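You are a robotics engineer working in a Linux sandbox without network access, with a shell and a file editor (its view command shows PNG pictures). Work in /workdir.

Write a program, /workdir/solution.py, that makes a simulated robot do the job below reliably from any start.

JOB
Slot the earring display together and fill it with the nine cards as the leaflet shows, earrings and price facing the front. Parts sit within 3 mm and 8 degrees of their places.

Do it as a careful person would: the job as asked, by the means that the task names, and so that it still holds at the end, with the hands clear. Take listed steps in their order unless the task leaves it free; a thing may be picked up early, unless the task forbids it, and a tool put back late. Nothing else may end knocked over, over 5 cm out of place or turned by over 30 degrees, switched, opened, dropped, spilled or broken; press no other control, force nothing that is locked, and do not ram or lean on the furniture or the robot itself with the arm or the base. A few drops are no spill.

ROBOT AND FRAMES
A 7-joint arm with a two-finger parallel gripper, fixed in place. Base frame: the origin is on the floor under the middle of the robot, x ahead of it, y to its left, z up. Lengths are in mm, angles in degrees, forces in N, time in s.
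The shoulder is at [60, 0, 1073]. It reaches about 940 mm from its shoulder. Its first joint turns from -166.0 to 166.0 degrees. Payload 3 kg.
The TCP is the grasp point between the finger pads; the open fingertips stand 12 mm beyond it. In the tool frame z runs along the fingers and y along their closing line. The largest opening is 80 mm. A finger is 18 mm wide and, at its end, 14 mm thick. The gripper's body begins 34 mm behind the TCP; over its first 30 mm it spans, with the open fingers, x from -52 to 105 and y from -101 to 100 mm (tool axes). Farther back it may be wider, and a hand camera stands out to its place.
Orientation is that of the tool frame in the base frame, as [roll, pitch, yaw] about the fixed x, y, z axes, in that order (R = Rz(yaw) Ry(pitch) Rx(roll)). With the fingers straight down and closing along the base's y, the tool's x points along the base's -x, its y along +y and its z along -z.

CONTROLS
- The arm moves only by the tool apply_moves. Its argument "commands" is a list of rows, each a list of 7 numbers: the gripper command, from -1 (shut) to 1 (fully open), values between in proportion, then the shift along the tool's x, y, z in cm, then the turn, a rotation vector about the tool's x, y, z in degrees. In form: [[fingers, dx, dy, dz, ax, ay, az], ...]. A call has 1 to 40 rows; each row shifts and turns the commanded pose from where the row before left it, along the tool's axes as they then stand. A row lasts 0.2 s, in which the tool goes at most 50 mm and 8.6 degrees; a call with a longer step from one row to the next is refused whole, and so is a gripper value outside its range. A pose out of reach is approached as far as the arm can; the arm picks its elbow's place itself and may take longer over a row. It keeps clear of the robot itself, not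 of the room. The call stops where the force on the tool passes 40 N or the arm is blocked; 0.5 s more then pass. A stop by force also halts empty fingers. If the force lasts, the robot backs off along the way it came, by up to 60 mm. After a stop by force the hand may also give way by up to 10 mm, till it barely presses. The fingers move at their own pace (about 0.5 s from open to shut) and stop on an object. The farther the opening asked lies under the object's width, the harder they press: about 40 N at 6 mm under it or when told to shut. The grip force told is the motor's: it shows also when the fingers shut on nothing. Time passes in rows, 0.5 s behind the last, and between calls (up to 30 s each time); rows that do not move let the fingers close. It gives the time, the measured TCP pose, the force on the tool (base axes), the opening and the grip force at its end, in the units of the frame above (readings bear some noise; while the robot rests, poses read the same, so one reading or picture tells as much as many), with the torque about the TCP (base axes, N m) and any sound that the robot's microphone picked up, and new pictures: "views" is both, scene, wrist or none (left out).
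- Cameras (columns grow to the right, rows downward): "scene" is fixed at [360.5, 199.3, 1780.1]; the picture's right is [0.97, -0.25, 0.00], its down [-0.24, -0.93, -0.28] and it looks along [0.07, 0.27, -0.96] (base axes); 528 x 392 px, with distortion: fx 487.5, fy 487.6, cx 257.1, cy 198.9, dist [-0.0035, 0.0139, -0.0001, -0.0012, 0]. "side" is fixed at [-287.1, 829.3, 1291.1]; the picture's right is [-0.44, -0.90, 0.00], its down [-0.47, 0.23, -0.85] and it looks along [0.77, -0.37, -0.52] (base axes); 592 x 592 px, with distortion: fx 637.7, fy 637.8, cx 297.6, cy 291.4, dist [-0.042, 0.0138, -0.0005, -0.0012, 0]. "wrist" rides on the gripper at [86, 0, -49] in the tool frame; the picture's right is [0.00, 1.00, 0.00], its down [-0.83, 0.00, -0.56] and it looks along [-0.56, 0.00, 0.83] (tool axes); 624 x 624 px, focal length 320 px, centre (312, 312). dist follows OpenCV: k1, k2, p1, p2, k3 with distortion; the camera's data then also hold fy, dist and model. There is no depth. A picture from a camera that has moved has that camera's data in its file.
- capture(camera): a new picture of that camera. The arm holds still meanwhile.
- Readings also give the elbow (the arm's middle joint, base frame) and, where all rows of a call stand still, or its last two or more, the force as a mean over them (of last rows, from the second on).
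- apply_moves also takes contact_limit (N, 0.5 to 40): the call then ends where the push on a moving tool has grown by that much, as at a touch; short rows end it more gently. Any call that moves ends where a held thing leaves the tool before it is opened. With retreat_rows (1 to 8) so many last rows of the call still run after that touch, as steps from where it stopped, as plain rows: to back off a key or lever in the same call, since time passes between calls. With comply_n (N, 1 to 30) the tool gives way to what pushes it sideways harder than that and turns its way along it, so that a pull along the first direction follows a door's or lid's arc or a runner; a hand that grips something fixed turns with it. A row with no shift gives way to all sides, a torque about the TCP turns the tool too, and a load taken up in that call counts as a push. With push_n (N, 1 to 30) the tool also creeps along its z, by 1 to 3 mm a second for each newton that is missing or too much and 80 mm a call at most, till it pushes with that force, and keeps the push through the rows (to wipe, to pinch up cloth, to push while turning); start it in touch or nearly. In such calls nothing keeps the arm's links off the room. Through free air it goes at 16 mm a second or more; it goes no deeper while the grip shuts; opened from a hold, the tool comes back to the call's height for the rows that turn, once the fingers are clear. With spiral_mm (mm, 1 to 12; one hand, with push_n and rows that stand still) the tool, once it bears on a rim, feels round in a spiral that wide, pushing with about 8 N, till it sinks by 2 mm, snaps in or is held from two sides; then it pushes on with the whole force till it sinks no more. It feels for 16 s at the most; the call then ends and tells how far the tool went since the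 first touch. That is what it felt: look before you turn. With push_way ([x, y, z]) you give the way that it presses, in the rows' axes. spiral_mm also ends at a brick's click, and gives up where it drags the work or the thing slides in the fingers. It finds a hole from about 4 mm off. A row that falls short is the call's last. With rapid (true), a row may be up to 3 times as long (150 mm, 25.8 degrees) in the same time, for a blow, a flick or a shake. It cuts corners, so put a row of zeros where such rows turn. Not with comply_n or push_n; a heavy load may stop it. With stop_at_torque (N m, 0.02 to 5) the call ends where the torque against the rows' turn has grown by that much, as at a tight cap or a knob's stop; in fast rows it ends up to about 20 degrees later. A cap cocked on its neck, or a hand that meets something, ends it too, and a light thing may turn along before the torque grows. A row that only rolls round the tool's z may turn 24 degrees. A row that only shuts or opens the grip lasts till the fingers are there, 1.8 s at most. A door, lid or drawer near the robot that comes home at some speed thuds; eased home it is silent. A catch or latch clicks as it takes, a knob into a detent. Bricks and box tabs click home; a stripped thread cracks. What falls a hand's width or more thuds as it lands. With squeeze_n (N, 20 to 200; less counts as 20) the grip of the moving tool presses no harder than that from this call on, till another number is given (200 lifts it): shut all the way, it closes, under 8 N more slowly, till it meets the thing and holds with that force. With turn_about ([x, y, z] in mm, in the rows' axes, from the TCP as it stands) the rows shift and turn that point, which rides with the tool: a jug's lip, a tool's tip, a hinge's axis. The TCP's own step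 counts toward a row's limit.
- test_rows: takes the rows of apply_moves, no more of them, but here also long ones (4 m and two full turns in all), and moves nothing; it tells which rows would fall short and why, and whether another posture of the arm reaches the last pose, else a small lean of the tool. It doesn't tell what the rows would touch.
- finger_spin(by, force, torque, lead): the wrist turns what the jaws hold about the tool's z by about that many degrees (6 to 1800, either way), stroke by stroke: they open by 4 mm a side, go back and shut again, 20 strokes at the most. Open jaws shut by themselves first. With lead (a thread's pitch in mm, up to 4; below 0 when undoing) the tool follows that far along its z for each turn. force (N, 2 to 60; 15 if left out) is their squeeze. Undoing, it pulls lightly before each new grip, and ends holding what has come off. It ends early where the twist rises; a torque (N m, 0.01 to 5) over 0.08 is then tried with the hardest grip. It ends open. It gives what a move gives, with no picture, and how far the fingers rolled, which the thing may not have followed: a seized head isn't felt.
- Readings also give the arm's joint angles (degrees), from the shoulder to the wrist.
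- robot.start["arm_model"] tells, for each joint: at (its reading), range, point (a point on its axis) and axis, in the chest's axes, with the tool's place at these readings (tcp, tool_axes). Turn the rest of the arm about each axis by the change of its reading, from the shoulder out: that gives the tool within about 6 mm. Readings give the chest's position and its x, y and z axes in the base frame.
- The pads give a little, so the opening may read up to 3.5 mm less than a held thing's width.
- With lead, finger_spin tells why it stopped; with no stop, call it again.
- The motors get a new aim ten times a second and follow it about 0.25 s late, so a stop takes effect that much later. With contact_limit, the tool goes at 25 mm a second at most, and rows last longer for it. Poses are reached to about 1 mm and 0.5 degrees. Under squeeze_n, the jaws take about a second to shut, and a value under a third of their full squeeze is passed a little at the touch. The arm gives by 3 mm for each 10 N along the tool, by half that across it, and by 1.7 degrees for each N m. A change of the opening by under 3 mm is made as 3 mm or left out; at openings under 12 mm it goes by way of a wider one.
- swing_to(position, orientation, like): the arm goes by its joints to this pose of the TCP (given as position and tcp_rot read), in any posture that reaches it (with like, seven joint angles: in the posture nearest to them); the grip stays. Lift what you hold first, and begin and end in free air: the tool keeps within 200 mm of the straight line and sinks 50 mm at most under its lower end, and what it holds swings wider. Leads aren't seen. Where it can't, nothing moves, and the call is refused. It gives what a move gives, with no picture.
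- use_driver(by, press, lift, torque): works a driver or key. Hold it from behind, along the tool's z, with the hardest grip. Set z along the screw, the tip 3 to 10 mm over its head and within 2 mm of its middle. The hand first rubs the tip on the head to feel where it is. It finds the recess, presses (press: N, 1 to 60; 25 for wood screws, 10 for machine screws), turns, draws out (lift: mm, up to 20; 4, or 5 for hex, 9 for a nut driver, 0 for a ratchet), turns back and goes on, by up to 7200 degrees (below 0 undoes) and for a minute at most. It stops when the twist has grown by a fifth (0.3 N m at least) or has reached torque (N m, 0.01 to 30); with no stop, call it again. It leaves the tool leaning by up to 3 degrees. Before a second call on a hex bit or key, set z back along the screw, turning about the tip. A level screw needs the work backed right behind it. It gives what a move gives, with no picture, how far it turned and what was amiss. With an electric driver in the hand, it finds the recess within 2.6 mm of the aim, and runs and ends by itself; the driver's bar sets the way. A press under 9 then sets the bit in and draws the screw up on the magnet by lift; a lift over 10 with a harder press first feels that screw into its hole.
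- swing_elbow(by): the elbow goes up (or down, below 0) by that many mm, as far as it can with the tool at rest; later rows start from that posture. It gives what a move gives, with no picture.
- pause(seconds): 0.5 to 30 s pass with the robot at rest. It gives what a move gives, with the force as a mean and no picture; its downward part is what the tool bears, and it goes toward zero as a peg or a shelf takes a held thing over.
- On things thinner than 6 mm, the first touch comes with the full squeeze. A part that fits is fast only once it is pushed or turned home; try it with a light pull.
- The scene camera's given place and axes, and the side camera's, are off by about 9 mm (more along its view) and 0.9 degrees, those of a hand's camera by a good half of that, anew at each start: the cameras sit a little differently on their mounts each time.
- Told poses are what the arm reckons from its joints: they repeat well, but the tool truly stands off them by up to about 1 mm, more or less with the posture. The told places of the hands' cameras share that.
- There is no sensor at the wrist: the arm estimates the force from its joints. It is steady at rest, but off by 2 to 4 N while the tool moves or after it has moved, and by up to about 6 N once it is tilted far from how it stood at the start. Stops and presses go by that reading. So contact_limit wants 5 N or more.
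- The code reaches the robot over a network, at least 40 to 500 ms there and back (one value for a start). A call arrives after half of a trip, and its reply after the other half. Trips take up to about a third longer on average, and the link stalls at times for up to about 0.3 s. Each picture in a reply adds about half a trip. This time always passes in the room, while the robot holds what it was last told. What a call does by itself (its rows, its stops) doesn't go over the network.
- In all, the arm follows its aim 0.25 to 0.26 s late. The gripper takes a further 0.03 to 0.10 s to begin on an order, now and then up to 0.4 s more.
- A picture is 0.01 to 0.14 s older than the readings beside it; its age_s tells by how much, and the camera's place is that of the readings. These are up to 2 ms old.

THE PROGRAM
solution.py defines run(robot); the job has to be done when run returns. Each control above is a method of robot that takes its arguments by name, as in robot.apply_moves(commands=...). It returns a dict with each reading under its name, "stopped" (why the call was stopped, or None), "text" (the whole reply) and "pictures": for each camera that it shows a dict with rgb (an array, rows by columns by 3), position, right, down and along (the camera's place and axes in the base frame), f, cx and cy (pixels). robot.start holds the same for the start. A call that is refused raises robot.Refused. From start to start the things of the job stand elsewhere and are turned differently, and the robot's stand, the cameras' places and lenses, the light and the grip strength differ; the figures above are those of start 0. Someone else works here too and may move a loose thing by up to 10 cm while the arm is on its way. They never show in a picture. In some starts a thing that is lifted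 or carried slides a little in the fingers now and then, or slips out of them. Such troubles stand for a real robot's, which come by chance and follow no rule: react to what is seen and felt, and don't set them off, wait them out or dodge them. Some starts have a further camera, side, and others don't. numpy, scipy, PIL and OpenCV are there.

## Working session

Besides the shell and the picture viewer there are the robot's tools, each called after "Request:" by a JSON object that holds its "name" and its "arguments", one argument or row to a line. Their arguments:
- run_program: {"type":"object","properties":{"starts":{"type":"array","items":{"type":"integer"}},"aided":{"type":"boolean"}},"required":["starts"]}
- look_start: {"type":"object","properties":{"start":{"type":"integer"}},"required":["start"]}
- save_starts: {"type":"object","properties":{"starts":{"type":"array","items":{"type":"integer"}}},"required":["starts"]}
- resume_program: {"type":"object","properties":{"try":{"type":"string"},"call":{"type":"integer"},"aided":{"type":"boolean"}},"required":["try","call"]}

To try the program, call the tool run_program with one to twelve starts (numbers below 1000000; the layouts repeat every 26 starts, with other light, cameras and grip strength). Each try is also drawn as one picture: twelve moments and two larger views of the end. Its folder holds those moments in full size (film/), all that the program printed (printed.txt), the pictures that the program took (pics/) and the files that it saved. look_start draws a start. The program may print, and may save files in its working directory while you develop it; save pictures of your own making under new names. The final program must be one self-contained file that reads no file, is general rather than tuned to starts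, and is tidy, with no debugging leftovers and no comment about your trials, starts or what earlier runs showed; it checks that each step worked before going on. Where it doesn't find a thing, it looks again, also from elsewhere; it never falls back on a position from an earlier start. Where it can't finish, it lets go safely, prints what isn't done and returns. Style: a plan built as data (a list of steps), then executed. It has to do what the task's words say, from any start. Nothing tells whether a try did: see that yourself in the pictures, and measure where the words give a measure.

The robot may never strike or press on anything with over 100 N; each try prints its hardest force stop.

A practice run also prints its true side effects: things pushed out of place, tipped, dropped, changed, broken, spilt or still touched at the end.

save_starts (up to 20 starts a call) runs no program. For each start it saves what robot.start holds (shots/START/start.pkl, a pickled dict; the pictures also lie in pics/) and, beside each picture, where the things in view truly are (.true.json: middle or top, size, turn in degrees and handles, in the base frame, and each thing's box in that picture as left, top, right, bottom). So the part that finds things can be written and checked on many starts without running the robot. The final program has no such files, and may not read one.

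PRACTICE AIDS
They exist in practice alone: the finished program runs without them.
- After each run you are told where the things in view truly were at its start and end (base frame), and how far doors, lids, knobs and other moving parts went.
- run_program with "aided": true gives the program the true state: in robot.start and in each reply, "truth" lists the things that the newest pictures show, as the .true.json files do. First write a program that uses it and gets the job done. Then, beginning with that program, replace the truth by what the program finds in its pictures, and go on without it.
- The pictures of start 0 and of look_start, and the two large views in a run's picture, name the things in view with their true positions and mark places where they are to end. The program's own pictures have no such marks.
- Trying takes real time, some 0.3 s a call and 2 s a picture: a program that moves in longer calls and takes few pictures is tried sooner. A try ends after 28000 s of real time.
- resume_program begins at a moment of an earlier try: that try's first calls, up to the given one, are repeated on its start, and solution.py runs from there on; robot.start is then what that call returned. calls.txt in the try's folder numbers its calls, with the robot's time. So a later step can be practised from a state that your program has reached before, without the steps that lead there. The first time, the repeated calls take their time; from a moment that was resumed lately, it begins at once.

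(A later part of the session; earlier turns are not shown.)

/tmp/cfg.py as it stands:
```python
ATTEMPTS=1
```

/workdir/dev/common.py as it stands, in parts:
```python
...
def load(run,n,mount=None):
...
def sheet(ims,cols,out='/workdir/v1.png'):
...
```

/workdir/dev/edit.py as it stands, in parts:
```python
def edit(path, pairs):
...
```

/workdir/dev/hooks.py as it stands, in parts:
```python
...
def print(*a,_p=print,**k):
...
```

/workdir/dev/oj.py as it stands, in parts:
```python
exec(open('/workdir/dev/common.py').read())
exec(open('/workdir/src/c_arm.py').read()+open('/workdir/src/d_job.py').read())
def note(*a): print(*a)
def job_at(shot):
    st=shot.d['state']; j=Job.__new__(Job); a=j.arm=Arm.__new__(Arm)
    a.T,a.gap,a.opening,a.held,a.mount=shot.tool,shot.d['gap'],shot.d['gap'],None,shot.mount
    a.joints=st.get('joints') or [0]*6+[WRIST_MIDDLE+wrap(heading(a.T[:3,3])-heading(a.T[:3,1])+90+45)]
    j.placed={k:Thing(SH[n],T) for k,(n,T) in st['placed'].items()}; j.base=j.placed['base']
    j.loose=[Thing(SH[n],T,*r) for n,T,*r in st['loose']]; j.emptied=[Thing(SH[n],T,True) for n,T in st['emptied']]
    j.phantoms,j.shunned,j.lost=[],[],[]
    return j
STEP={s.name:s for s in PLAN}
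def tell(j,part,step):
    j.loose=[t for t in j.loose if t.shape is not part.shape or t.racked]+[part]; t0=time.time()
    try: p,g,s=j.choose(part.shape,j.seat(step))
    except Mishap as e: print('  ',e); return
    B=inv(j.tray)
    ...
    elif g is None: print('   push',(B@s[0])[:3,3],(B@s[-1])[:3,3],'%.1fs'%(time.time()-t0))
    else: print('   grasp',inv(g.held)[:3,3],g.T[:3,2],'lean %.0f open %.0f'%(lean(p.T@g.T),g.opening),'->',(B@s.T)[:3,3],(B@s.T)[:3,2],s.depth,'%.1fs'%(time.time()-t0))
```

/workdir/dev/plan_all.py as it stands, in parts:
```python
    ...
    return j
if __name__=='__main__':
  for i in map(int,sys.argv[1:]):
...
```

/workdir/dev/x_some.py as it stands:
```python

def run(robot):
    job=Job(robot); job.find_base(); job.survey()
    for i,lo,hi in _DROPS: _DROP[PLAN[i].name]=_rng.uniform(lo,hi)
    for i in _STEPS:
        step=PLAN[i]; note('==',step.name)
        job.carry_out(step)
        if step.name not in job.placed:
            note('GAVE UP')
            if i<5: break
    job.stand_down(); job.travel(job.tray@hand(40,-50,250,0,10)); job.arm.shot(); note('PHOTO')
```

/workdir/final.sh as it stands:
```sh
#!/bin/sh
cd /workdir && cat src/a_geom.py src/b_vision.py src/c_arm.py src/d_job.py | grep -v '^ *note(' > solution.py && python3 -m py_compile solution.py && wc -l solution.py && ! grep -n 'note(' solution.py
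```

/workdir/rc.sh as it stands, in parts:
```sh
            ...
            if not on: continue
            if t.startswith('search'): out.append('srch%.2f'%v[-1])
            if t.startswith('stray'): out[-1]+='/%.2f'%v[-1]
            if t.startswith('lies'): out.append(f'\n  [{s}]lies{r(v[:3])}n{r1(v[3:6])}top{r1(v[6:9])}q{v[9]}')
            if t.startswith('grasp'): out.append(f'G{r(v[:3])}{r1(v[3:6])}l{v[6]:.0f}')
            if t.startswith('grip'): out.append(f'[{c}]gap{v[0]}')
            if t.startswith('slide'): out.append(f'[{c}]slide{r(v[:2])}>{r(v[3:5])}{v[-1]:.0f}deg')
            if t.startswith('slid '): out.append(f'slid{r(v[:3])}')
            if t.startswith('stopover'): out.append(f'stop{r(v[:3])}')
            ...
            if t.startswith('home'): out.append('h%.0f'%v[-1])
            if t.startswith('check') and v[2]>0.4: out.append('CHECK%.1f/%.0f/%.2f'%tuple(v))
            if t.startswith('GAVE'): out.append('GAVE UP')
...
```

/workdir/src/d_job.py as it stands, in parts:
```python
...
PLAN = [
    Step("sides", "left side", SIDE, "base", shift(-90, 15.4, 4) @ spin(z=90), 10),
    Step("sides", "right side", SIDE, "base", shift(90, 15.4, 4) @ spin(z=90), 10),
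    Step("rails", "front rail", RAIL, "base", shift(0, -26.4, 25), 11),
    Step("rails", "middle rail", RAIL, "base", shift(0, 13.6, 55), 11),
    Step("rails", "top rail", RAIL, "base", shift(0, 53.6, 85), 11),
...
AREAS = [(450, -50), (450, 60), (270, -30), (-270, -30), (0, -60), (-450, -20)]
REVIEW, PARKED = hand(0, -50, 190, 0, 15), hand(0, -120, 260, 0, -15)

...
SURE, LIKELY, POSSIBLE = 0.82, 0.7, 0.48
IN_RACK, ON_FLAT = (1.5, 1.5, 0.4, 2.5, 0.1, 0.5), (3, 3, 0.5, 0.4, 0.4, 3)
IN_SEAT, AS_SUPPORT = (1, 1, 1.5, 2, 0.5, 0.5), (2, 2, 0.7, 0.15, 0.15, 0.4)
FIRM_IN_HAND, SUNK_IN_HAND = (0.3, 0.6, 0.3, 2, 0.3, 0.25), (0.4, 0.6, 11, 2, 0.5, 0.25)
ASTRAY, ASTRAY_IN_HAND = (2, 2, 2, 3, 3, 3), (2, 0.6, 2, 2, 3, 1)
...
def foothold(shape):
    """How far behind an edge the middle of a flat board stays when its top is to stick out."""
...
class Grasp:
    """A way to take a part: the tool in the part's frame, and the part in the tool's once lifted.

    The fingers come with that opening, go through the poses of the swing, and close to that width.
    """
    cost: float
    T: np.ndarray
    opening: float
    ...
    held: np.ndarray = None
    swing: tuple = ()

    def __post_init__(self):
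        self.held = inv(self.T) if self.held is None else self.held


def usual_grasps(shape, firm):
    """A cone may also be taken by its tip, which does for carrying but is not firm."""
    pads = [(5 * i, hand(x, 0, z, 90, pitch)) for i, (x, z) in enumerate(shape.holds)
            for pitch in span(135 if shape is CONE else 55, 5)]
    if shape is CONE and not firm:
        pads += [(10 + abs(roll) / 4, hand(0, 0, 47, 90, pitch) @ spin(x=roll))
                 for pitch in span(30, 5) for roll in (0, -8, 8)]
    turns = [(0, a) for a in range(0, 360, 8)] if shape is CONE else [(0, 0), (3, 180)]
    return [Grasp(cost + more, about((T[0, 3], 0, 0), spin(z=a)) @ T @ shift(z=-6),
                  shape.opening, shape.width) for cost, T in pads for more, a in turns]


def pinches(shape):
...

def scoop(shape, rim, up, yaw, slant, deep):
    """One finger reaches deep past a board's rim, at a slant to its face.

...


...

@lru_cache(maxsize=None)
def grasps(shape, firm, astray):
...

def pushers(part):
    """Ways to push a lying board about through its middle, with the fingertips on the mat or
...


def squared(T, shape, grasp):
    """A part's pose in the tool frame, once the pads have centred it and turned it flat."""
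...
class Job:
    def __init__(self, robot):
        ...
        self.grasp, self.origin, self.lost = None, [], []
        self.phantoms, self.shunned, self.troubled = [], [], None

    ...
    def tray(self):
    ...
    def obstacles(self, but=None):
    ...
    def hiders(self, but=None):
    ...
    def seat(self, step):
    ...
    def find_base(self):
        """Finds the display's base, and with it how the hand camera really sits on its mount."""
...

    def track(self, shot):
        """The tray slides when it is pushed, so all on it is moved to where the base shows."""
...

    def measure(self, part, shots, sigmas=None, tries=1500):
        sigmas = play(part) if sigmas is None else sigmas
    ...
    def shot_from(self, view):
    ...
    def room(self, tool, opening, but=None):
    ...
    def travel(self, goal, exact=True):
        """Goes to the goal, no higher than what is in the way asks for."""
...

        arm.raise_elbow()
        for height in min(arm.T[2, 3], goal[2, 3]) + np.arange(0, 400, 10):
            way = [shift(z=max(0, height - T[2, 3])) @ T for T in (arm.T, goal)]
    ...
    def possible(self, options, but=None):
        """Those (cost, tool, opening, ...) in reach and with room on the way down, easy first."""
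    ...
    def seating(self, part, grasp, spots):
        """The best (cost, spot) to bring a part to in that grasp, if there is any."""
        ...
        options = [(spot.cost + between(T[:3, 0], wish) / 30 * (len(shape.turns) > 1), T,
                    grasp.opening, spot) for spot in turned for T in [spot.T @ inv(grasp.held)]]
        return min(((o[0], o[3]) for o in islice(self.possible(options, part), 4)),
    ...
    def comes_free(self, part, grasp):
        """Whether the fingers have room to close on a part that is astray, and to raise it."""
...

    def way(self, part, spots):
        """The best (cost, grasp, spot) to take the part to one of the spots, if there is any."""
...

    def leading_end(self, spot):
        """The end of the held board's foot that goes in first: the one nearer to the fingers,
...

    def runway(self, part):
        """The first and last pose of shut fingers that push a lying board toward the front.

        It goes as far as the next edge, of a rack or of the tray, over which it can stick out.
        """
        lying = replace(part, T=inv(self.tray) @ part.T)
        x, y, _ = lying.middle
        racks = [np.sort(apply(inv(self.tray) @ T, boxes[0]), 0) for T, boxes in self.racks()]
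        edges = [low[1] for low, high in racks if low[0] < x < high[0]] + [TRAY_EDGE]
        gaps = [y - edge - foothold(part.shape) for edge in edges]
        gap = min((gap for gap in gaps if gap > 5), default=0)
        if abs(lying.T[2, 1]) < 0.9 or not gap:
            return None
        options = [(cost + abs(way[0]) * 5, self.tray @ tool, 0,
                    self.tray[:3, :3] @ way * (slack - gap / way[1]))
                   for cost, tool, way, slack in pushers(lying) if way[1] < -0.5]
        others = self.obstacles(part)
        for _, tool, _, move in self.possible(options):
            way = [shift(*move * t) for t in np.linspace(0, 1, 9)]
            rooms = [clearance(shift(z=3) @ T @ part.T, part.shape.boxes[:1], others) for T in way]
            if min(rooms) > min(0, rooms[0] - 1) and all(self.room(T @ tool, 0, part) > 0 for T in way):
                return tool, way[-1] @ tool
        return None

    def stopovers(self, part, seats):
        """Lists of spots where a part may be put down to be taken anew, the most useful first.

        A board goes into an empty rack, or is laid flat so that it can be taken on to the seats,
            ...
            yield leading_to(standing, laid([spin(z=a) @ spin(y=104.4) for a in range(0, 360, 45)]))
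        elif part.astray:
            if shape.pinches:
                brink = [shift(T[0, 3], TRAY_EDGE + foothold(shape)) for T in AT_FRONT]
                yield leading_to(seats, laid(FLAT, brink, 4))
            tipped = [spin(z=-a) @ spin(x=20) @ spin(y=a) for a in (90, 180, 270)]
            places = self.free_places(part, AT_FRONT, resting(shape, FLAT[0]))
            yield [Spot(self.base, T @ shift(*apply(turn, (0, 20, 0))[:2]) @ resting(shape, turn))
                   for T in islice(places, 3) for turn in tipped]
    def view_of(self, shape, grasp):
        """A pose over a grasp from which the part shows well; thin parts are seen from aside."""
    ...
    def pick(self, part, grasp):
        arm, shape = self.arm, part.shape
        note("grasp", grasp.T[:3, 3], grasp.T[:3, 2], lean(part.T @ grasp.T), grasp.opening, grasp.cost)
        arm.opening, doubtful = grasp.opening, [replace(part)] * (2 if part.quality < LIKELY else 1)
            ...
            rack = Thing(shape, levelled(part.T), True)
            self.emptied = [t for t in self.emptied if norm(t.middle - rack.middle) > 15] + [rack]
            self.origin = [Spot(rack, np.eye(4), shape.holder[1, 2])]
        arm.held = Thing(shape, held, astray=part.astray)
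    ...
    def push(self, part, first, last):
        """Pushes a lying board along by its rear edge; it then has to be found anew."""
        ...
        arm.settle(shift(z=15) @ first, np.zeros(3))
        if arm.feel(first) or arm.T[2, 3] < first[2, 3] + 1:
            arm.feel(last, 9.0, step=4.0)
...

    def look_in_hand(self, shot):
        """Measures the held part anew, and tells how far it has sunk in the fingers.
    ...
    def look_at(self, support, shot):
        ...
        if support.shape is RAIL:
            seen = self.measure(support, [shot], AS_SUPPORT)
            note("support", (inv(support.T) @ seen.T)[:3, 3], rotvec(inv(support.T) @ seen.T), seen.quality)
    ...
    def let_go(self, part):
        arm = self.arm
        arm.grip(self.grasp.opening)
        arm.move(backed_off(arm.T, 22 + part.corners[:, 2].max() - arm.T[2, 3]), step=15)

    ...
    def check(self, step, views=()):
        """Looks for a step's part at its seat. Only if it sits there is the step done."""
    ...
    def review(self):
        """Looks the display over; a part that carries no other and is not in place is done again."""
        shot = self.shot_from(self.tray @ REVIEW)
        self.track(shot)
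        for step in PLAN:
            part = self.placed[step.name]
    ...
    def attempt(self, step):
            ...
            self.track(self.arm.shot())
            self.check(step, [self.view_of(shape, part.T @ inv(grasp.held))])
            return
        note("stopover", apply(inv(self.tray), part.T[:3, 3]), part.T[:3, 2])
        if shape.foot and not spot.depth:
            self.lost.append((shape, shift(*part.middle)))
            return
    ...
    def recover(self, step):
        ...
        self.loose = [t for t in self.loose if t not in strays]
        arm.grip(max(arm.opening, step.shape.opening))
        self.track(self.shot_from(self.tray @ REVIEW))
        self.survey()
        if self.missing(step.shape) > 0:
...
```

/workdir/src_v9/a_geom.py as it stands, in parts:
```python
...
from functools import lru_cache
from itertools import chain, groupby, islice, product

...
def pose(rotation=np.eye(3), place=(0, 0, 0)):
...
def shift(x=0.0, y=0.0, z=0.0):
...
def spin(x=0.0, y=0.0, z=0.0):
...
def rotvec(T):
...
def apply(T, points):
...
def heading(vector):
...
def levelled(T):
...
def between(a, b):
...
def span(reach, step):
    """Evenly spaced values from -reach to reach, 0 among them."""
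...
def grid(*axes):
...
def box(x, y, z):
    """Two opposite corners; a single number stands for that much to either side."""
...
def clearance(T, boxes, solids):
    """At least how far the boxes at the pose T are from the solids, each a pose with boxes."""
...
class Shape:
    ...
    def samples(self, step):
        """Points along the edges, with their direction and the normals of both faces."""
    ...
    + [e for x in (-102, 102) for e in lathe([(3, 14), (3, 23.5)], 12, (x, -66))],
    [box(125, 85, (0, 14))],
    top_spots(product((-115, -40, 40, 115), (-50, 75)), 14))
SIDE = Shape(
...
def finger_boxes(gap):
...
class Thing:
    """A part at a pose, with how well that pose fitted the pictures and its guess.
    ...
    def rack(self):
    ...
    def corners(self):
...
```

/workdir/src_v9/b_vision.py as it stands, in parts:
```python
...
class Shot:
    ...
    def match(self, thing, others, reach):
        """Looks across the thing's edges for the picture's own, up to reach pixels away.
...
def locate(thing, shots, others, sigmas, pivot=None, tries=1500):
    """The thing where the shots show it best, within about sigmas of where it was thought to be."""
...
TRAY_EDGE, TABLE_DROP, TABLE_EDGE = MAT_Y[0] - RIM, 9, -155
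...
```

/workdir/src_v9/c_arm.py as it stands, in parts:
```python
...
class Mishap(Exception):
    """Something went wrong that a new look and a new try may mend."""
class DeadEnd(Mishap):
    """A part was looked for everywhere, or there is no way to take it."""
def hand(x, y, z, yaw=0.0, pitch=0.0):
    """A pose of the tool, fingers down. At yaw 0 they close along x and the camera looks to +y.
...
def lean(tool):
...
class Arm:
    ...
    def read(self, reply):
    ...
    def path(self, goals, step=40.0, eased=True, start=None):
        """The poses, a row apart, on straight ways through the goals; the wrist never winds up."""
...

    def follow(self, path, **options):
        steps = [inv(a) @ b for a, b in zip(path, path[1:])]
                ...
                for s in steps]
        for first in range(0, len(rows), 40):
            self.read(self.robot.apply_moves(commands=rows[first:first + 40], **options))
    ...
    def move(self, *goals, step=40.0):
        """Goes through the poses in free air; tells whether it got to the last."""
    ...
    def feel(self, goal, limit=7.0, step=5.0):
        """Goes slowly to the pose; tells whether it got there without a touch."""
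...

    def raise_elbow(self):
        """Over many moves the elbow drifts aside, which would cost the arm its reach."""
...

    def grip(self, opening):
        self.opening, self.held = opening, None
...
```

```bash
cd /workdir && grep -n '^MAT_X\|^TRAY_EDGE\|^RIM\|TABLE_DROP =' src/b_vision.py; sed -n '/^def base_in/,$p' src/b_vision.py; cat dev/lies.py; cat > /tmp/x6.py <<'E'

def run(robot):
    job=Job(robot); job.find_base(); arm=job.arm; home=list(robot.start["joint angles"])
    job.travel(job.tray@REVIEW); P=lambda *a: print(*a,file=open('out.txt','a'))
    def rows(path): return [[0.0,*map(float,s[:3,3]/10),*map(float,rotvec(s))] for s in (inv(a)@b for a,b in zip(path,path[1:]))]
    for x in (0,100,200,300,-200):
        for yaw in (90,270):
            g=job.tray@shift(x,-160,25)@spin(x=28)@hand(0,0,0,yaw)
            t0=_time.time(); r=robot.test_rows(commands=rows(arm.path([shift(z=100)@g,g],eased=False))[:40])
            P(x,yaw,'%.1fs'%(_time.time()-t0),r['text'][:230])
    P({k:v for k,v in r.items() if k!='text'})
    g=job.tray@shift(36,-110,130)@spin(x=34)@hand(0,0,0,90)
    P(arm.move(g),arm.joints); P(arm.move(job.tray@REVIEW),arm.joints)
    T=job.tray@hand(0,-100,300); P(arm.move(shift(z=T[2,3]-arm.T[2,3])@arm.T),arm.joints,lean(arm.T))
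    r=robot.swing_to(position=list(map(float,T[:3,3])),orientation=list(map(float,Rotation.from_matrix(T[:3,:3]).as_euler('xyz',degrees=True))),like=home)
    P(r['text'][:400])
E
./build.sh /tmp/x6.py
```

```text
360:MAT_X, MAT_Y, RIM = 392, (-130, 112), 8
361:TRAY_EDGE, TABLE_DROP, TABLE_EDGE = MAT_Y[0] - RIM, 9, -155
def base_in(shot, near, reach, height, turn):
    """The base as one shot shows it, within that reach, height and turn of the pose near."""
    turns = [spin(z=heading(near[:3, 0]) + a) for a in span(turn, 1.5)]
    places = apply(near, grid(span(reach, 3), span(reach, 3), span(height, height / 8)))
    fits = [fit(Thing(BASE, T), [shot], [], (10, 10, 10, 1.5, 1.5, 3), T, (8, 6, 4, 2))
            for T in islice(distinct(rank(BASE, [shot], turns, places), BASE, 4), 3)]
    return max(fits, key=lambda t: t.quality, default=Thing(BASE, near))
exec(open('/workdir/dev/oj.py').read())
import re
np.set_printoptions(precision=0,suppress=True)
for run in sys.argv[1:]:
    d=False
    for l in open(f'/workdir/runs/{run}/log.txt'):
        if 'DROP' in l or 'slipped' in l: d=True; name=re.search(r'(pink|teal|black) card|side|plaque|cone|rail',l).group(0)
        if '] lies' in l and d:
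            v=np.array([float(x) for x in re.findall(r'-?\d+\.\d+',l)])
            if v[9]<0.8: continue
            d=False; n=int(re.match(r'\[s(\d+)',l).group(1)); s=load(run,n); j=job_at(s); shape=SH[name]
            y=v[3:6]/norm(v[3:6]); z=v[6:9]-y*(y@v[6:9]); z/=norm(z)
            T=j.tray@pose(np.c_[np.cross(y,z),y,z],v[:3])@shift(*-shape.middle); p=Thing(shape,T,astray=True)
            if 'card' in name:
                j.emptied+=[t for t in j.loose if t.racked]; j.loose=[]
                step=next(st for st in PLAN[14:] if st.shape is shape)
                for st in PLAN:
                    if st is not step and st.name not in j.placed: j.placed[st.name]=Thing(st.shape,j.seat(st).T)
            else:
                step=next((st for st in PLAN if st.shape is shape and st.name not in j.placed),None); j.emptied+=[t for t in j.loose if t.shape is shape and t.racked]; j.loose=[t for t in j.loose if t.shape is not shape]
                if step is None or shape is RAIL: continue
            print(run,n,name,v[:3],(v[6:9]*10),len(j.emptied),end=''); tell(j,p,step)
```

Request:
{"name": "run_program", "arguments": {
  "starts": [7],
  "aided": true
}}

```text
start 7: the program ran to its end; ended at 49 s after 27 calls; force stops 0; side effects: none; picture: runs/055_start7/film.png
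truly, at the start (base frame, mm): stepped side middle [253.0, 755.0, 805.0], turned -135.0 degrees; stepped side middle [285.0, 787.0, 805.0], turned -135.0 degrees; slotted rail middle [156.0, 654.0, 769.0], turned -44.0 degrees; pink display card middle [547.0, 378.0, 795.0], turned -45.0 degrees; teal display card middle [600.0, 325.0, 795.0], turned -45.0 degrees; black display card middle [654.0, 271.0, 795.0], turned -45.0 degrees; slotted rail middle [188.0, 686.0, 769.0], turned -46.0 degrees; teal display card middle [636.0, 360.0, 795.0], turned -45.0 degrees; black display card middle [689.0, 307.0, 795.0], turned -45.0 degrees; pink display card middle [582.0, 414.0, 795.0], turned -45.0 degrees; slotted rail middle [220.0, 718.0, 769.0], turned -45.0 degrees; black display card middle [725.0, 342.0, 795.0], turned -45.0 degrees; pink display card middle [618.0, 449.0, 795.0], turned -45.0 degrees; teal display card middle [671.0, 396.0, 795.0], turned -45.0 degrees; price plaque middle [568.0, 292.0, 776.0], turned -45.0 degrees; ring cone middle [463.0, 327.0, 784.0], turned -86.0 degrees
truly, at the end (base frame, mm): stepped side middle [253.0, 755.0, 805.0], turned -135.0 degrees; stepped side middle [285.0, 787.0, 805.0], turned -135.0 degrees; slotted rail middle [156.0, 654.0, 769.0], turned -44.0 degrees; pink display card middle [547.0, 378.0, 795.0], turned -45.0 degrees; teal display card middle [600.0, 325.0, 795.0], turned -45.0 degrees; black display card middle [654.0, 271.0, 795.0], turned -45.0 degrees; slotted rail middle [188.0, 686.0, 769.0], turned -46.0 degrees; teal display card middle [636.0, 360.0, 795.0], turned -45.0 degrees; black display card middle [689.0, 307.0, 795.0], turned -45.0 degrees; pink display card middle [582.0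, 414.0, 795.0], turned -45.0 degrees; slotted rail middle [220.0, 718.0, 769.0], turned -45.0 degrees; black display card middle [725.0, 342.0, 795.0], turned -45.0 degrees; pink display card middle [618.0, 449.0, 795.0], turned -45.0 degrees; teal display card middle [671.0, 396.0, 795.0], turned -45.0 degrees; price plaque middle [568.0, 292.0, 776.0], turned -45.0 degrees; ring cone middle [463.0, 327.0, 784.0], turned -86.0 degrees
```

```bash
cd /workdir && cat runs/055*/out.txt | cut -c1-420
```

```text
0 90 0.4s every row is in reach
0 270 0.2s every row is in reach
100 90 0.2s every row is in reach
100 270 0.2s every row is in reach
200 90 0.2s every row is in reach
200 270 0.2s every row is in reach
300 90 0.2s every row is in reach
300 270 0.2s every row is in reach
-200 90 0.2s every row is in reach
-200 270 0.3s would fall short: row 16 (row 16: the arm would meet the robot's body; short by 7.0 mm and 3.0 degrees; another posture of the arm reaches the last pose)
{'stopped': None, 'would fall short': "row 16 (row 16: the arm would meet the robot's body; short by 7.0 mm and 3.0 degrees; another posture of the arm reaches the last pose)", 'truth': [{'name': 'stepped side', 'centre': [253.0, 755.0, 805.0], 'size': [6.0, 120.0, 92.0], 'yaw': -135.0, 'tilt': 0, 'foot_top_z': [759.0, 851.0]}, {'name': 'stepped side', 'centre': [285.0, 787.0, 805.0], 'size': [6.0, 120.0, 92.0], 'yaw
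True [55.1, 13.4, -8.4, 132.5, -123.4, -0.5, 36.1]
True [63.3, 21.8, -7.7, 105.1, 6.0, 68.1, 7.6]
True [62.5, 15.6, -7.0, 97.5, 4.5, 81.8, 9.0] 14.899999999999986
t: 48.9
position: [340.6, 454.6, 1059.8]
tcp_rot: [-179.7, -0.1, -134.9]
wrist_force: [1.0, 1.0, 0.6]
ft_torque: [0.06, 0.01, -0.03]
finger_gap: 79.9
grasp_force: 0.1
joint angles: [84.0, -1.6, -25.4, 122.0, -1.1, 59.6, 14.1]
elbow: [101.9, 61.2, 1391.0]
chest position: [-0.3, 0.0, 1072.8]
chest axes: [[1.0, 0.0, 0.0], [0.0, 1.0, 0.0001], [0.0, -0.0001, 1.0]]
```

```bash
cd /workdir && python3 - <<'E'
import sys; sys.path.insert(0,'dev')
from edit import edit
edit('src/a_geom.py',[
('from itertools import chain, groupby, islice, product','from itertools import chain, groupby, islice, product, takewhile'),
('    [box(125, 85, (0, 14))],\n','    [box(125, 85, (0, 14))] + [box((x - 3, x + 3), (-69, -63), (14, 24)) for x in (-102, 102)],\n')])
edit('src/c_arm.py',[
(('    def follow(self, path','        for first in range'),'''    def rows(self, path):
        return [[self.opening / 40 - 1, *map(float, s[:3, 3] / 10), *map(float, rotvec(s))]
                for s in (inv(a) @ b for a, b in zip(path, path[1:]))]

    def can_reach(self, *goals):
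        path = self.path(goals, eased=False)
        path = path[:-1:len(path) // 40 + 1] + path[-1:]
        return not self.robot.test_rows(commands=self.rows(path)).get("would fall short")

    def follow(self, path, **options):
        rows = self.rows(path)
'''),
(('    def raise_elbow','    def grip('),'''    def mend_posture(self, goal, aloft):
        """Over many moves the elbow drifts aside, and a leaning hand may flip the wrist over.

        If that keeps the arm from the goal, it swings back into its first posture, aloft.
        """
        if abs(self.joints[4]) > 90 and not self.can_reach(goal):
            self.move(shift(z=aloft[2, 3] - self.T[2, 3]) @ self.T)
            angles = Rotation.from_matrix(aloft[:3, :3]).as_euler("xyz", degrees=True)
            self.read(self.robot.swing_to(position=aloft[:3, 3].tolist(),
                                          orientation=angles.tolist(),
                                          like=list(self.robot.start["joint angles"])))
            note("swung", self.joints)
        if abs(self.joints[2]) > 30:
            self.read(self.robot.swing_elbow(by=300))

''')])
edit('src/d_job.py',[
('hand(0, -120, 260, 0, -15)','hand(0, -120, 300, 0, -10)'),
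('IN_SEAT, AS_SUPPORT = (1, 1, 1.5, 2, 0.5, 0.5), (2, 2, 0.7, 0.15, 0.15, 0.4)\n',
 'IN_SEAT, IN_NOTCHES = (1, 1, 1.5, 2, 0.5, 0.5), (0.3, 1.5, 0.7, 0.15, 0.15, 0.3)\nNUDGED, SHOVED = (2, 2, 0.7, 0.15, 0.15, 0.4), (15, 15, 0.7, 0.15, 0.15, 3)\n'),
('''    The fingers come with that opening, go through the poses of the swing, and close to that width.
''','''    The fingers come with that opening and close to that width. A scoop first goes through the
    poses of its swing, one pad at that slant under the rim (z outward, y the way it is raised).
'''),
('''    swing: tuple = ()

    def __post_init__(self):
        self.held = inv(self.T) if self.held is None else self.held
''','''    swing: tuple = ()
    rim: np.ndarray = None
    slant: float = 0.0

    def __post_init__(self):
        self.held = inv(self.T) if self.held is None else self.held

    @property
    def release(self):
        return min(self.opening, self.width + 16)

    def risk(self, part):
        """From 12 on, a scoop's pad is so steep that it would shove the board, not raise it."""
        if not self.slant:
            return 0.0
        rise = heading((part.T @ self.rim)[2, 1:3])
        return max(0, rise + self.slant - rise * abs(rise) / 50 - 52) if rise < 95 else np.inf
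'''),
(('def scoop(shape','@lru_cache'),'''def scoop(shape, rim, up, yaw, slant, deep, wider):
    """One finger reaches deep past a board's rim, at a slant to its face.

    Its pad raises the board about the far edge, pushing a little so that the rim stays on it.
    The fingers close only when that will lay the board flat against the pad. The wider they
    open, the farther the hand can lean before it meets the table.
    """
    length = -apply(inv(rim), shape.corners)[:, 2].min()
    thickness = shape.width / 2 + (up * shape.boxes[:, :, 1]).max()
    a = np.radians(slant)
    opening = min(80, (thickness + 1 + deep * np.sin(a)) / np.cos(a) + 7 + wider)
    start = shift(y=-up * shape.width / 2) @ spin(x=-up * slant)
    tool = start @ hand(0, up * (opening / 2 - 1.1), 12 - deep, yaw)
    pad = apply(start, (0, -up * (1.1 - shape.width / 2), 0))
    raised = np.arcsin(max(0, np.sin(a) - (opening - shape.width) / 2 * np.cos(a) / length))
    swing = [rim @ shift(*(0, up * length * np.sin(b), length * (np.cos(b) - 1) - push) - pad)
             @ tool for b, push in np.linspace((0, 1), (raised, 1 + 6 * a), 8)]
    aside = abs(apply(inv(rim), shape.middle)[0])
    return Grasp(5 + slant / 8 + wider / 12 + 70 / deep + aside / 4, rim @ tool, opening,
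                 shape.width, inv(rim @ hand(0, 0, 12 - deep + slant / 35 - wider / 20, yaw)),
                 swing, rim @ spin(z=90 - 90 * up), slant)


def scoops(shape):
    rims = [shift(x, 0, z) @ spin(y=outward) for x, z, outward in shape.rims]
    ways = (scoop(shape, *how, slant, deep, wider)
            for *how, slant, deep in product(rims, (-1, 1), (90, 270), (0, 22, 36, 46, 55, 62, 70),
                                             (4.5, 6, 8, 10))
            for wider in (0, 28, 60) if slant > 30 or not wider)
    return [way for way in ways if clearance(inv(way.held), finger_boxes(shape.width),
                                             [(np.eye(4), shape.boxes)]) > -1]


'''),
(('def pushers(part)','def squared('),'''def pushes(board):
    """Ways to push a lying board about through its middle: (cost, point, normal, direction)."""
    points, _, normals, faces = board.shape.samples(8)
    upper = faces @ board.T[2, :3] > 0.8
    for point, normal in zip(apply(board.T, points[upper]), normals[upper] @ board.T[:3, :3].T):
        for veer in span(20, 10):
            way = apply(spin(z=heading(board.middle - point) + veer), (1, 0, 0))
            glance = between(way, -normal * (1, 1, 0))
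            if glance < 42:
                yield abs(veer) / 4 + glance / 6, point, normal, way


def pushers(tray, point, normal, way):
    """Poses of shut fingers behind the point of an edge, their tips on the mat or on a level
    with a rack or the base: (cost, tool, opening, distance to the first touch)."""
    glance = np.radians(between(way, -normal * (1, 1, 0)))
    for level in (0, 10, 12, 14, max(0, point[2] - 7)):
        overlap = point[2] - level
        for yaw, pitch in product(range(0, 360, 30), span(25, 25)):
            a, b = np.radians((yaw, pitch))
            slack = 3 / np.cos(glance)
            bulk = (14.3 * abs(np.cos(a)) + 9.3 * abs(np.sin(a))) / np.cos(glance)
            start = shift(*(point - (bulk + slack) * way)[:2], level + 0.5) @ spin(z=heading(normal))
            if overlap > 1.2 or not level:
                yield (12 / max(1, overlap) + abs(pitch) / 4 + 4 * bool(yaw % 90),
                       tray @ start @ hand(0, 0, 12 * np.cos(b) + 9.3 * abs(np.sin(b)), yaw, pitch),
                       0, slack)


'''),
('self.phantoms, self.shunned, self.troubled = [], [], None','self.phantoms, self.shunned, self.troubled, self.misses = [], [], None, 0'),
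(('    def track(self, shot)','    def measure('),'''    def track(self, shot, sigmas=NUDGED, tries=1500):
        """The tray slides when it is pushed, so all on it is moved to where the base shows."""
        seen = locate(self.base, [shot], self.hiders(self.base), sigmas, tries=tries)
        note("track", (inv(self.tray) @ seen.T)[:3, 3], rotvec(inv(self.tray) @ seen.T), seen.quality)
        if seen.quality > LIKELY:
            slide = shift(z=self.tray[2, 3] - seen.T[2, 3]) @ levelled(seen.T) @ inv(self.tray)
            for thing in (*self.loose, *self.placed.values(), *self.emptied):
                thing.T = slide @ thing.T
        return seen.quality

    def overview(self):
        shot = self.shot_from(self.tray @ REVIEW)
        if self.track(shot) < SURE:
            self.track(shot, SHOVED, 10000)
        return shot

'''),
('        arm.raise_elbow()\n','        arm.mend_posture(goal, self.tray @ PARKED)\n'),
('''                    grasp.opening, spot) for spot in turned''','''                    grasp.release, spot) for spot in turned'''),
(('    def way(self, part, spots)','    def leading_end'),'''    def can_follow(self, part, grasp, spot):
        """Whether the arm gets to a leaning grasp, on to the spot and upright again."""
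        stops = [part.T @ grasp.T, spot.T @ inv(grasp.held)]
        return max(map(lean, stops)) < 20 or self.arm.can_reach(
            *(shift(z=z) @ tool for tool in stops for z in (80, 0, 80)), self.tray @ REVIEW)

    def way(self, part, spots):
        """The best (cost, grasp, spot) to take the part to one of the spots, if there is any."""
        options = [(grasp.cost + grasp.risk(part), part.T @ grasp.T, grasp.opening, grasp)
                   for grasp in grasps(part.shape, all(spot.depth for spot in spots), part.astray)
                   if grasp.risk(part) < 12]
        ways = ((cost, grasp, self.seating(part, grasp, spots))
                for cost, tool, _, grasp in self.possible(options, part)
                if not part.astray or self.comes_free(part, grasp))
        ways = islice(((cost + end[0], grasp, end[1]) for cost, grasp, end in ways if end), 40)
        return next((way for way in sorted(ways, key=lambda o: o[0])
                     if self.can_follow(part, *way[1:])), None)

    def moves(self, parts, seat):
        """What can be done with the parts, the best first: (part, grasp, spot) for the seat or a
        stopover, or (part, None, runway) for a push. After two misses a push comes first."""
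        boards = [part for part in parts if part.shape.foot and part.astray]
        shoves = ((part, None, runway) for part in boards for runway in [self.runway(part)] if runway)
        if self.misses > 1:
            yield from shoves
        ways = [(way[0] + apply(inv(self.tray), part.middle)[1] / 10, part, *way[1:])
                for part in parts for way in [self.way(part, [seat])] if way]
        yield from (way[1:] for way in sorted(ways, key=lambda o: o[0]))
        yield from ((part, *way[1:]) for part in parts for spots in self.stopovers(part, [seat])
                    for way in [self.way(part, spots)] if way)
        yield from shoves

    def choose(self, shape, seat):
        """The next move toward filling a seat. What is astray or lies on the display comes first."""
        def orderly(part):
            x, y, _ = apply(inv(self.tray), part.middle)
            return not part.astray and (abs(x) > 135 or abs(y) > 95)

        parts = [t for t in self.loose if t.shape is shape]
        for tier in (False, True):
            for move in self.moves([t for t in parts if orderly(t) == tier], seat):
                return move
        self.phantoms += 2 * [replace(t) for t in parts if not t.astray and t.quality < SURE]
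        raise DeadEnd(f"no {shape.name} can be taken")

'''),
(('    def runway(self, part)','    def stopovers('),'''    def runway(self, part):
        """The first and last pose of shut fingers that push a lying board nearer to where it
        sticks out over the tray's front edge, well to one side of the display."""
        board, others = replace(part, T=inv(self.tray) @ part.T), self.obstacles(part)
        brink = TRAY_EDGE + foothold(part.shape)

        def to_go(move):
            x, y, _ = board.middle + move
            return max(y - brink, 4 * (brink - y)) + max(0, abs(abs(x) - 260) - 50) / 3

        def room_at(move):
            return clearance(self.tray @ shift(*move + (0, 0, 3)) @ board.T, part.shape.boxes[:1], others)

        least, here = min(2, room_at(np.zeros(3)) - 0.5), to_go(np.zeros(3))
        options = []
        for cost, point, normal, way in pushes(board):
            runs = list(takewhile(lambda run: to_go(run * way) < to_go((run - 4) * way)
                                  and room_at(run * way) > least, range(4, 80, 4)))
            starts = self.possible(pushers(self.tray, point, normal, way)) if runs else ()
            for more, tool, _, slack in islice(starts, 3):
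                ends = ((run, shift(*self.tray[:3, :3] @ way * (slack + run)) @ tool) for run in runs)
                options += [(cost + more + to_go(run * way) / 2, tool, end) for run, end in
                            takewhile(lambda o: self.room(o[1], 0, part) > 0.3, ends)
                            if to_go(run * way) < here - 4]
        return min(options, key=lambda o: o[0], default=[None])[1:]

'''),
('''            if part.astray:
                self.shunned.append(tool)
            raise Mishap(f"the fingers missed the {shape.name}")
        self.loose.remove(part)
        self.grasp = grasp
''','''            if part.astray:
                self.shunned.append(tool)
                self.misses += 1
            raise Mishap(f"the fingers missed the {shape.name}")
        self.loose.remove(part)
        self.grasp, self.misses = grasp, 0
'''),
(('''        if arm.feel(first) or arm.T[2, 3]''','''    def look_in_hand'''),'''        down = arm.feel(first) or arm.T[2, 3] < first[2, 3] + 1
        if not (down and arm.feel(last, 9.0, step=4.0)):
            self.shunned.append(first)
        note("slid", (inv(last) @ arm.T)[:3, 3], arm.reply["wrist_force"])
        self.loose.remove(part)
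        self.lost.append((part.shape, shift(*part.middle + last[:3, 3] - first[:3, 3])))
        self.misses = 0
        arm.move(shift(z=30) @ arm.T, step=15)
        arm.grip(part.shape.opening)
        self.overview()

'''),
('self.measure(support, [shot], AS_SUPPORT)','self.measure(support, [shot], IN_NOTCHES)'),
('        arm.grip(self.grasp.opening)\n','        arm.grip(self.grasp.release)\n'),
('''        shot = self.shot_from(self.tray @ REVIEW)
        self.track(shot)
        for step in PLAN:''','''        shot = self.overview()
        for step in PLAN:'''),
('''            self.check(step, [self.view_of(shape, part.T @ inv(grasp.held))])
            return
''','''            self.check(step, [self.view_of(shape, part.T @ inv(grasp.held))])
            if step.name not in self.placed:
                raise Mishap(f"the {shape.name} does not sit in its place")
            return
'''),
('''        arm.grip(max(arm.opening, step.shape.opening))
        self.track(self.shot_from(self.tray @ REVIEW))
''','''        arm.grip(max(arm.opening, step.shape.opening))
        self.overview()
'''),
])
edit('dev/oj.py',[("    j.phantoms,j.shunned,j.lost=[],[],[]\n","    j.phantoms,j.shunned,j.lost=[],[],[]; j.misses=0; a.can_reach=lambda *g:True\n"),
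("'lean %.0f open %.0f'%(lean(p.T@g.T),g.opening)","'lean %.0f open %.0f slant %.0f risk %.0f'%(lean(p.T@g.T),g.opening,g.slant,g.risk(p))")])
E
grep -n AS_SUPPORT src/*.py dev/*.py | head -3
cat > /tmp/t_track.py <<'E'
exec(open('/workdir/dev/oj.py').read())
import re
ns=[int(re.match(r'\[s(\d+)',l).group(1)) for l in open('/workdir/runs/052_start2/log.txt') if ' track ' in l]
for n in [n for n in ns if n>76]:
    s=load('052_start2',n); j=job_at(s)
    if norm((inv(j.tray@REVIEW)@s.tool)[:3,3])>5: continue
    t0=time.time(); j.track(s); j.track(s,SHOVED,10000); j.track(s); print(n,time.time()-t0)
    if n>100: break
E
python3 /tmp/t_track.py
cat > dev/lies2.py <<'E'
exec(open('/workdir/dev/oj.py').read())
import re
np.set_printoptions(precision=0,suppress=True)
def landings(runs):
  for run in runs:
    d=False
    for l in open(f'{run}/log.txt'):
        if '] == ' in l: stepname=l.strip().split('== ')[1]
        if 'DROP' in l or 'slipped' in l: d=True
        if '] lies' in l and d:
            v=np.array([float(x) for x in re.findall(r'-?\d+\.\d+',l)])
            if v[9]<0.8: continue
            d=False; n=int(re.match(r'\[s(\d+)',l).group(1)); step=STEP[stepname]; shape=step.shape
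            if 'card' not in stepname and 'plaque' not in stepname: continue
            j=job_at(load(run.split('/')[-1],n))
            y=v[3:6]/norm(v[3:6]); z=v[6:9]-y*(y@v[6:9]); z/=norm(z)
            p=Thing(shape,j.tray@pose(np.c_[np.cross(y,z),y,z],v[:3])@shift(*-shape.middle),astray=True)
            j.emptied+=[t for t in j.loose if t.shape is shape and t.racked]; j.loose=[t for t in j.loose if t.shape is not shape]
            yield f"{run.split('/')[-1]} {n} {shape.name[:5]} {v[:3]} n{v[3:6]*10} t{v[6:9]*10}",j,p,step
if __name__=='__main__':
  for name,j,p,step in landings(sorted(r for a in sys.argv[1:] for r in glob.glob('/workdir/runs/'+a))):
    print(re.sub(r'\. +| +',' ',name).replace('.]',']'),end=''); tell(j,p,step)
E
timeout 550 python3 dev/lies2.py '052_start[1268]' '052_start14' '052_start7' 2>&1 | sed 's/\. */ /g; s/  */ /g' | cut -c1-200
```

```text
track [-2.07 -1.89 -0.21] [-0.05  0.01  0.45] 0.23369529843330383
track [ -3.45 -16.85   0.31] [ 0.06  0.03 -6.7 ] 0.9074321985244751
track [-0.04  0.02  0.34] [ 0.06 -0.   -0.  ] 0.9786324501037598
130 2.1365139484405518
052_start1 40 plaqu [192 -57 22] n[ 0 10 0] t[-1 -0 10] grasp [ 0 -0 40 ] [-0 0 -1 ] lean 6 open 19 slant 0 risk 0 -> [ 0 -68 4 ] [0 0 1 ] 10 3 1s
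052_start1 89 pink [170 -54 7] n[ 1 -1 10] t[ 5 -8 -2] no pink card can be taken
052_start1 144 black [236 -34 12] n[ 0 -0 10] t[10 -0 -0] push [289 -24 18 ] [263 -32 18 ] 13 8s
052_start14 38 plaqu [250 -30 6] n[ -0 -3 -10] t[-0 10 -3] no plaque can be taken
052_start14 109 teal [183 -42 13] n[-3 0 9] t[9 0 3] grasp [19 -0 72 ] [ 0 -1 -1 ] lean 26 open 80 slant 46 risk 6 -> [ 1 -26 35 ] [0 0 1 ] 10 4 5s
052_start2 76 teal [ 82 -104 8] n[ 0 -3 10] t[ -0 -10 -3] push [ 38 -101 15 ] [ 116 -114 15 ] 13 5s
052_start2 170 black [344 -49 12] n[ 0 -0 10] t[ -1 -10 0] grasp [ 3 -0 81 ] [-0 -1 -0 ] lean 28 open 21 slant 62 risk 10 -> [ 70 -26 35 ] [ 0 -0 1 ] 10 2 0s
052_start6 61 pink [-49 -77 32] n[-0 -9 5] t[-0 -5 -9] push [-88 -52 68 ] [-22 -96 68 ] 16 5s
052_start6 86 teal [181 -54 5] n[-0 -0 10] t[ 0 -10 -0] no teal card can be taken
052_start7 60 pink [ 36 -60 43] n[ 0 -1 10] t[ 0 -10 -1] push [ -7 -50 50 ] [ 71 -60 50 ] 19 7s
052_start8 62 pink [-44 -84 25] n[-0 -7 7] t[ 0 -7 -7] grasp [ 5 -0 -3 ] [-0 -1 1 ] lean 9 open 17 slant 36 risk 0 -> [-330 -101 68 ] [-0 -0 -1 ] 0 0 11 2s
052_start8 139 black [259 -50 12] n[-0 0 10] t[ -0 -10 0] push [216 -24 22 ] [283 -65 22 ] 13 6s
```

```bash
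cd /workdir && sed -i 's/(4.5, 6, 8, 10))/(3.5, 4.7, 6, 8, 10))/' src/d_job.py && cat > /tmp/t2.py <<'E'
__name__='x'; exec(open('/workdir/dev/lies2.py').read())
import matplotlib
E
cat > dev/top.py <<'E'
def topview(j,p,extra=(),s=2):
    """Plan view of the solids about a part."""
    B=inv(j.tray); c=apply(B,p.middle); im=np.full((150*s*2//1,300*s,3),235,np.uint8)[:260*s]
    def px(q): return np.rint(np.c_[(q[:,0]-c[0]+150)*s,(100-q[:,1])*s]).astype(np.int32)
    def draw(T,boxes,col,fill=True):
        for b in boxes:
            q=apply(B@T,grid(*b.T)); h=cv2.convexHull(px(q))
            if fill: g=int(max(0,200-2*q[:,2].max())); cv2.fillPoly(im,[h],(g,g,g))
            cv2.polylines(im,[h],True,col,1)
    for T,b in sorted(j.obstacles(p)[:-1],key=lambda o:apply(o[0],o[1].reshape(-1,3))[:,2].max()): draw(T,b,(0,0,0))
    draw(p.T,p.shape.boxes,(255,0,0),False)
    for y in (TRAY_EDGE,TABLE_EDGE): cv2.line(im,*map(tuple,px(np.array([[-900,y],[900,y]])).tolist()),(0,0,255))
    for T,g in extra: draw(T,finger_boxes(g)[::3],(0,160,0),False)
    return im
E
cat > /tmp/t2.py <<'E'
__name__='x'; exec(open('/workdir/dev/lies2.py').read()); exec(open('/workdir/dev/top.py').read())
ims=[]
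for name,j,p,step in landings(['/workdir/runs/052_start'+k for k in ('1','14','6')]):
    if name.split()[1] in ('89','38','86'):
        ims.append(topview(j,p,s=1)); b=replace(p,T=inv(j.tray)@p.T); oth=j.obstacles(p)
        print(name,'corners z',np.round(b.corners[:,2]),'room',clearance(j.tray@shift(z=3)@b.T,p.shape.boxes[:1],oth))
        P=[(c,pt,n,w) for c,pt,n,w in pushes(b) if w[1]<0.1]
        ok=[(round(heading(w)),round(clearance(j.tray@shift(*w*8+(0,0,3))@b.T,p.shape.boxes[:1],oth),1)) for c,pt,n,w in P if next(j.possible(pushers(j.tray,pt,n,w)),None)]
        print(len(P),sorted(ok))
sheet(ims,3)
E
python3 /tmp/t2.py | cut -c1-600
```

```text
052_start1 89 pink  [170. -54.   7.] n[ 1. -1. 10.] t[ 5. -8. -2.] corners z [12.  2. 13.  3. 10.  0. 12.  2.] room 0.6166500033825404
64 [(-158, np.float64(-0.2)), (-148, np.float64(-0.1)), (-85, np.float64(-6.1)), (-75, np.float64(-6.6)), (-71, np.float64(-6.7)), (-68, np.float64(-6.8)), (-65, np.float64(-6.9)), (-61, np.float64(-6.9)), (-58, np.float64(-7.0)), (-55, np.float64(-6.9)), (-51, np.float64(-6.6)), (-45, np.float64(-6.0)), (-41, np.float64(-5.6))]
052_start14 38 plaqu [250. -30.   6.] n[ -0.  -3. -10.] t[-0. 10. -3.] corners z [12.  3.  9. -1. 12.  3.  9. -1.] room -3.0695643067057423
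48 [(-174, np.float64(-3.4)), (-164, np.float64(-3.8)), (-16, np.float64(-3.6)), (-6, np.float64(-3.2)), (4, np.float64(-2.8)), (5, np.float64(-2.7)), (175, np.float64(-2.9)), (176, np.float64(-3.0))]
052_start6 86 teal  [181. -54.   5.] n[-0. -0. 10.] t[  0. -10.  -0.] corners z [4. 4. 6. 6. 4. 4. 6. 6.] room 4.758394407337264
62 [(-168, np.float64(6.4)), (-158, np.float64(7.7)), (-153, np.float64(8.4)), (-148, np.float64(9.0)), (-143, np.float64(9.6))]
```

View /workdir/v1.png

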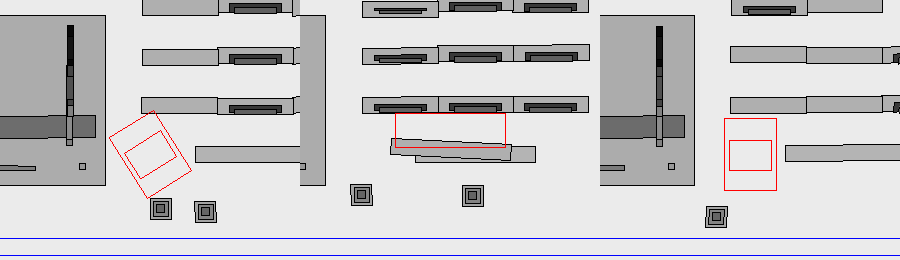

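```bash
cd /workdir && python3 - <<'E'
import sys; sys.path.insert(0,'dev')
from edit import edit
edit('src/d_job.py',[('''            self.emptied = [t for t in self.emptied if norm(t.middle - rack.middle) > 15] + [rack]
''','''            if part.quality > SURE:
                self.emptied = [t for t in self.emptied if norm(t.middle - rack.middle) > 15] + [rack]
'''),
('note("grasp", grasp.T[:3, 3], grasp.T[:3, 2], lean(part.T @ grasp.T), grasp.opening, grasp.cost)','note("grasp", grasp.T[:3, 3], grasp.T[:3, 2], lean(part.T @ grasp.T), float(grasp.opening), float(grasp.slant), float(grasp.risk(part)), float(part.astray), inv(grasp.held)[:3, 3])')])
edit('rc.sh',[("if t.startswith('grasp'): out.append(f'G{r(v[:3])}{r1(v[3:6])}l{v[6]:.0f}')","if t.startswith('grasp'): out.append(f'G{r(v[11:14:2])}l{v[6]:.0f}o{v[7]:.0f}s{v[8]:.0f}r{v[9]:.0f}' if v[10] else 'RACKED')\n            if t.startswith('swung'): out.append('SWUNG')"),
("if t.startswith('search'): out.append('srch%.2f'%v[-1])","if t.startswith('search') and not out[-1].endswith('?'): out.append('?')"),
("            if t.startswith('stray'): out[-1]+='/%.2f'%v[-1]\n",""),
("if t.startswith('lies'): out.append(f'\\n  [{s}]lies{r(v[:3])}n{r1(v[3:6])}top{r1(v[6:9])}q{v[9]}')","if t.startswith('lies') and v[9]>.6: out.append(f'\\n [{s}]{r(v[:3])}n{r([10*x for x in v[3:6]])}t{r([10*x for x in v[6:9]])}'.replace('-0','0')+(f'q{v[9]}' if v[9]<.85 else ''))"),
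("out.append(f'[{s}]!'+re.sub(r'the |\\w+ card |out of the fingers','',t[7:])[:34])","out.append('!'+re.sub(r'the |\\w+ card ?|out of the fingers|fingers ','',t[7:])[:24])"),
("if t.startswith('slide'): out.append(f'[{c}]slide{r(v[:2])}>{r(v[3:5])}{v[-1]:.0f}deg')","if t.startswith('slide'): out.append(f'[{c}]push{r(v[:3])}>{r(v[3:5])}')"),
("if t.startswith('slid '): out.append(f'slid{r(v[:3])}')","if t.startswith('slid ') and max(map(abs,v[:3]))>2: out.append(f'short{r(v[:3])}')"),
("out.append('CHECK%.1f/%.0f/%.2f'%tuple(v))","out.append('OK' if v[0]<3 and v[1]<8 and v[2]>.7 else 'CHECK%.1f/%.0f/%.2f'%tuple(v))"),
])
E
echo '_STEPS=list(range(14)); _DROPS=[(i,0.1,0.95) for i in range(8,14)]; ATTEMPTS=8' > /tmp/cfg.py; ./build.sh dev/x_drop.py dev/x_some.py /tmp/cfg.py
```

```text
(no output)
```

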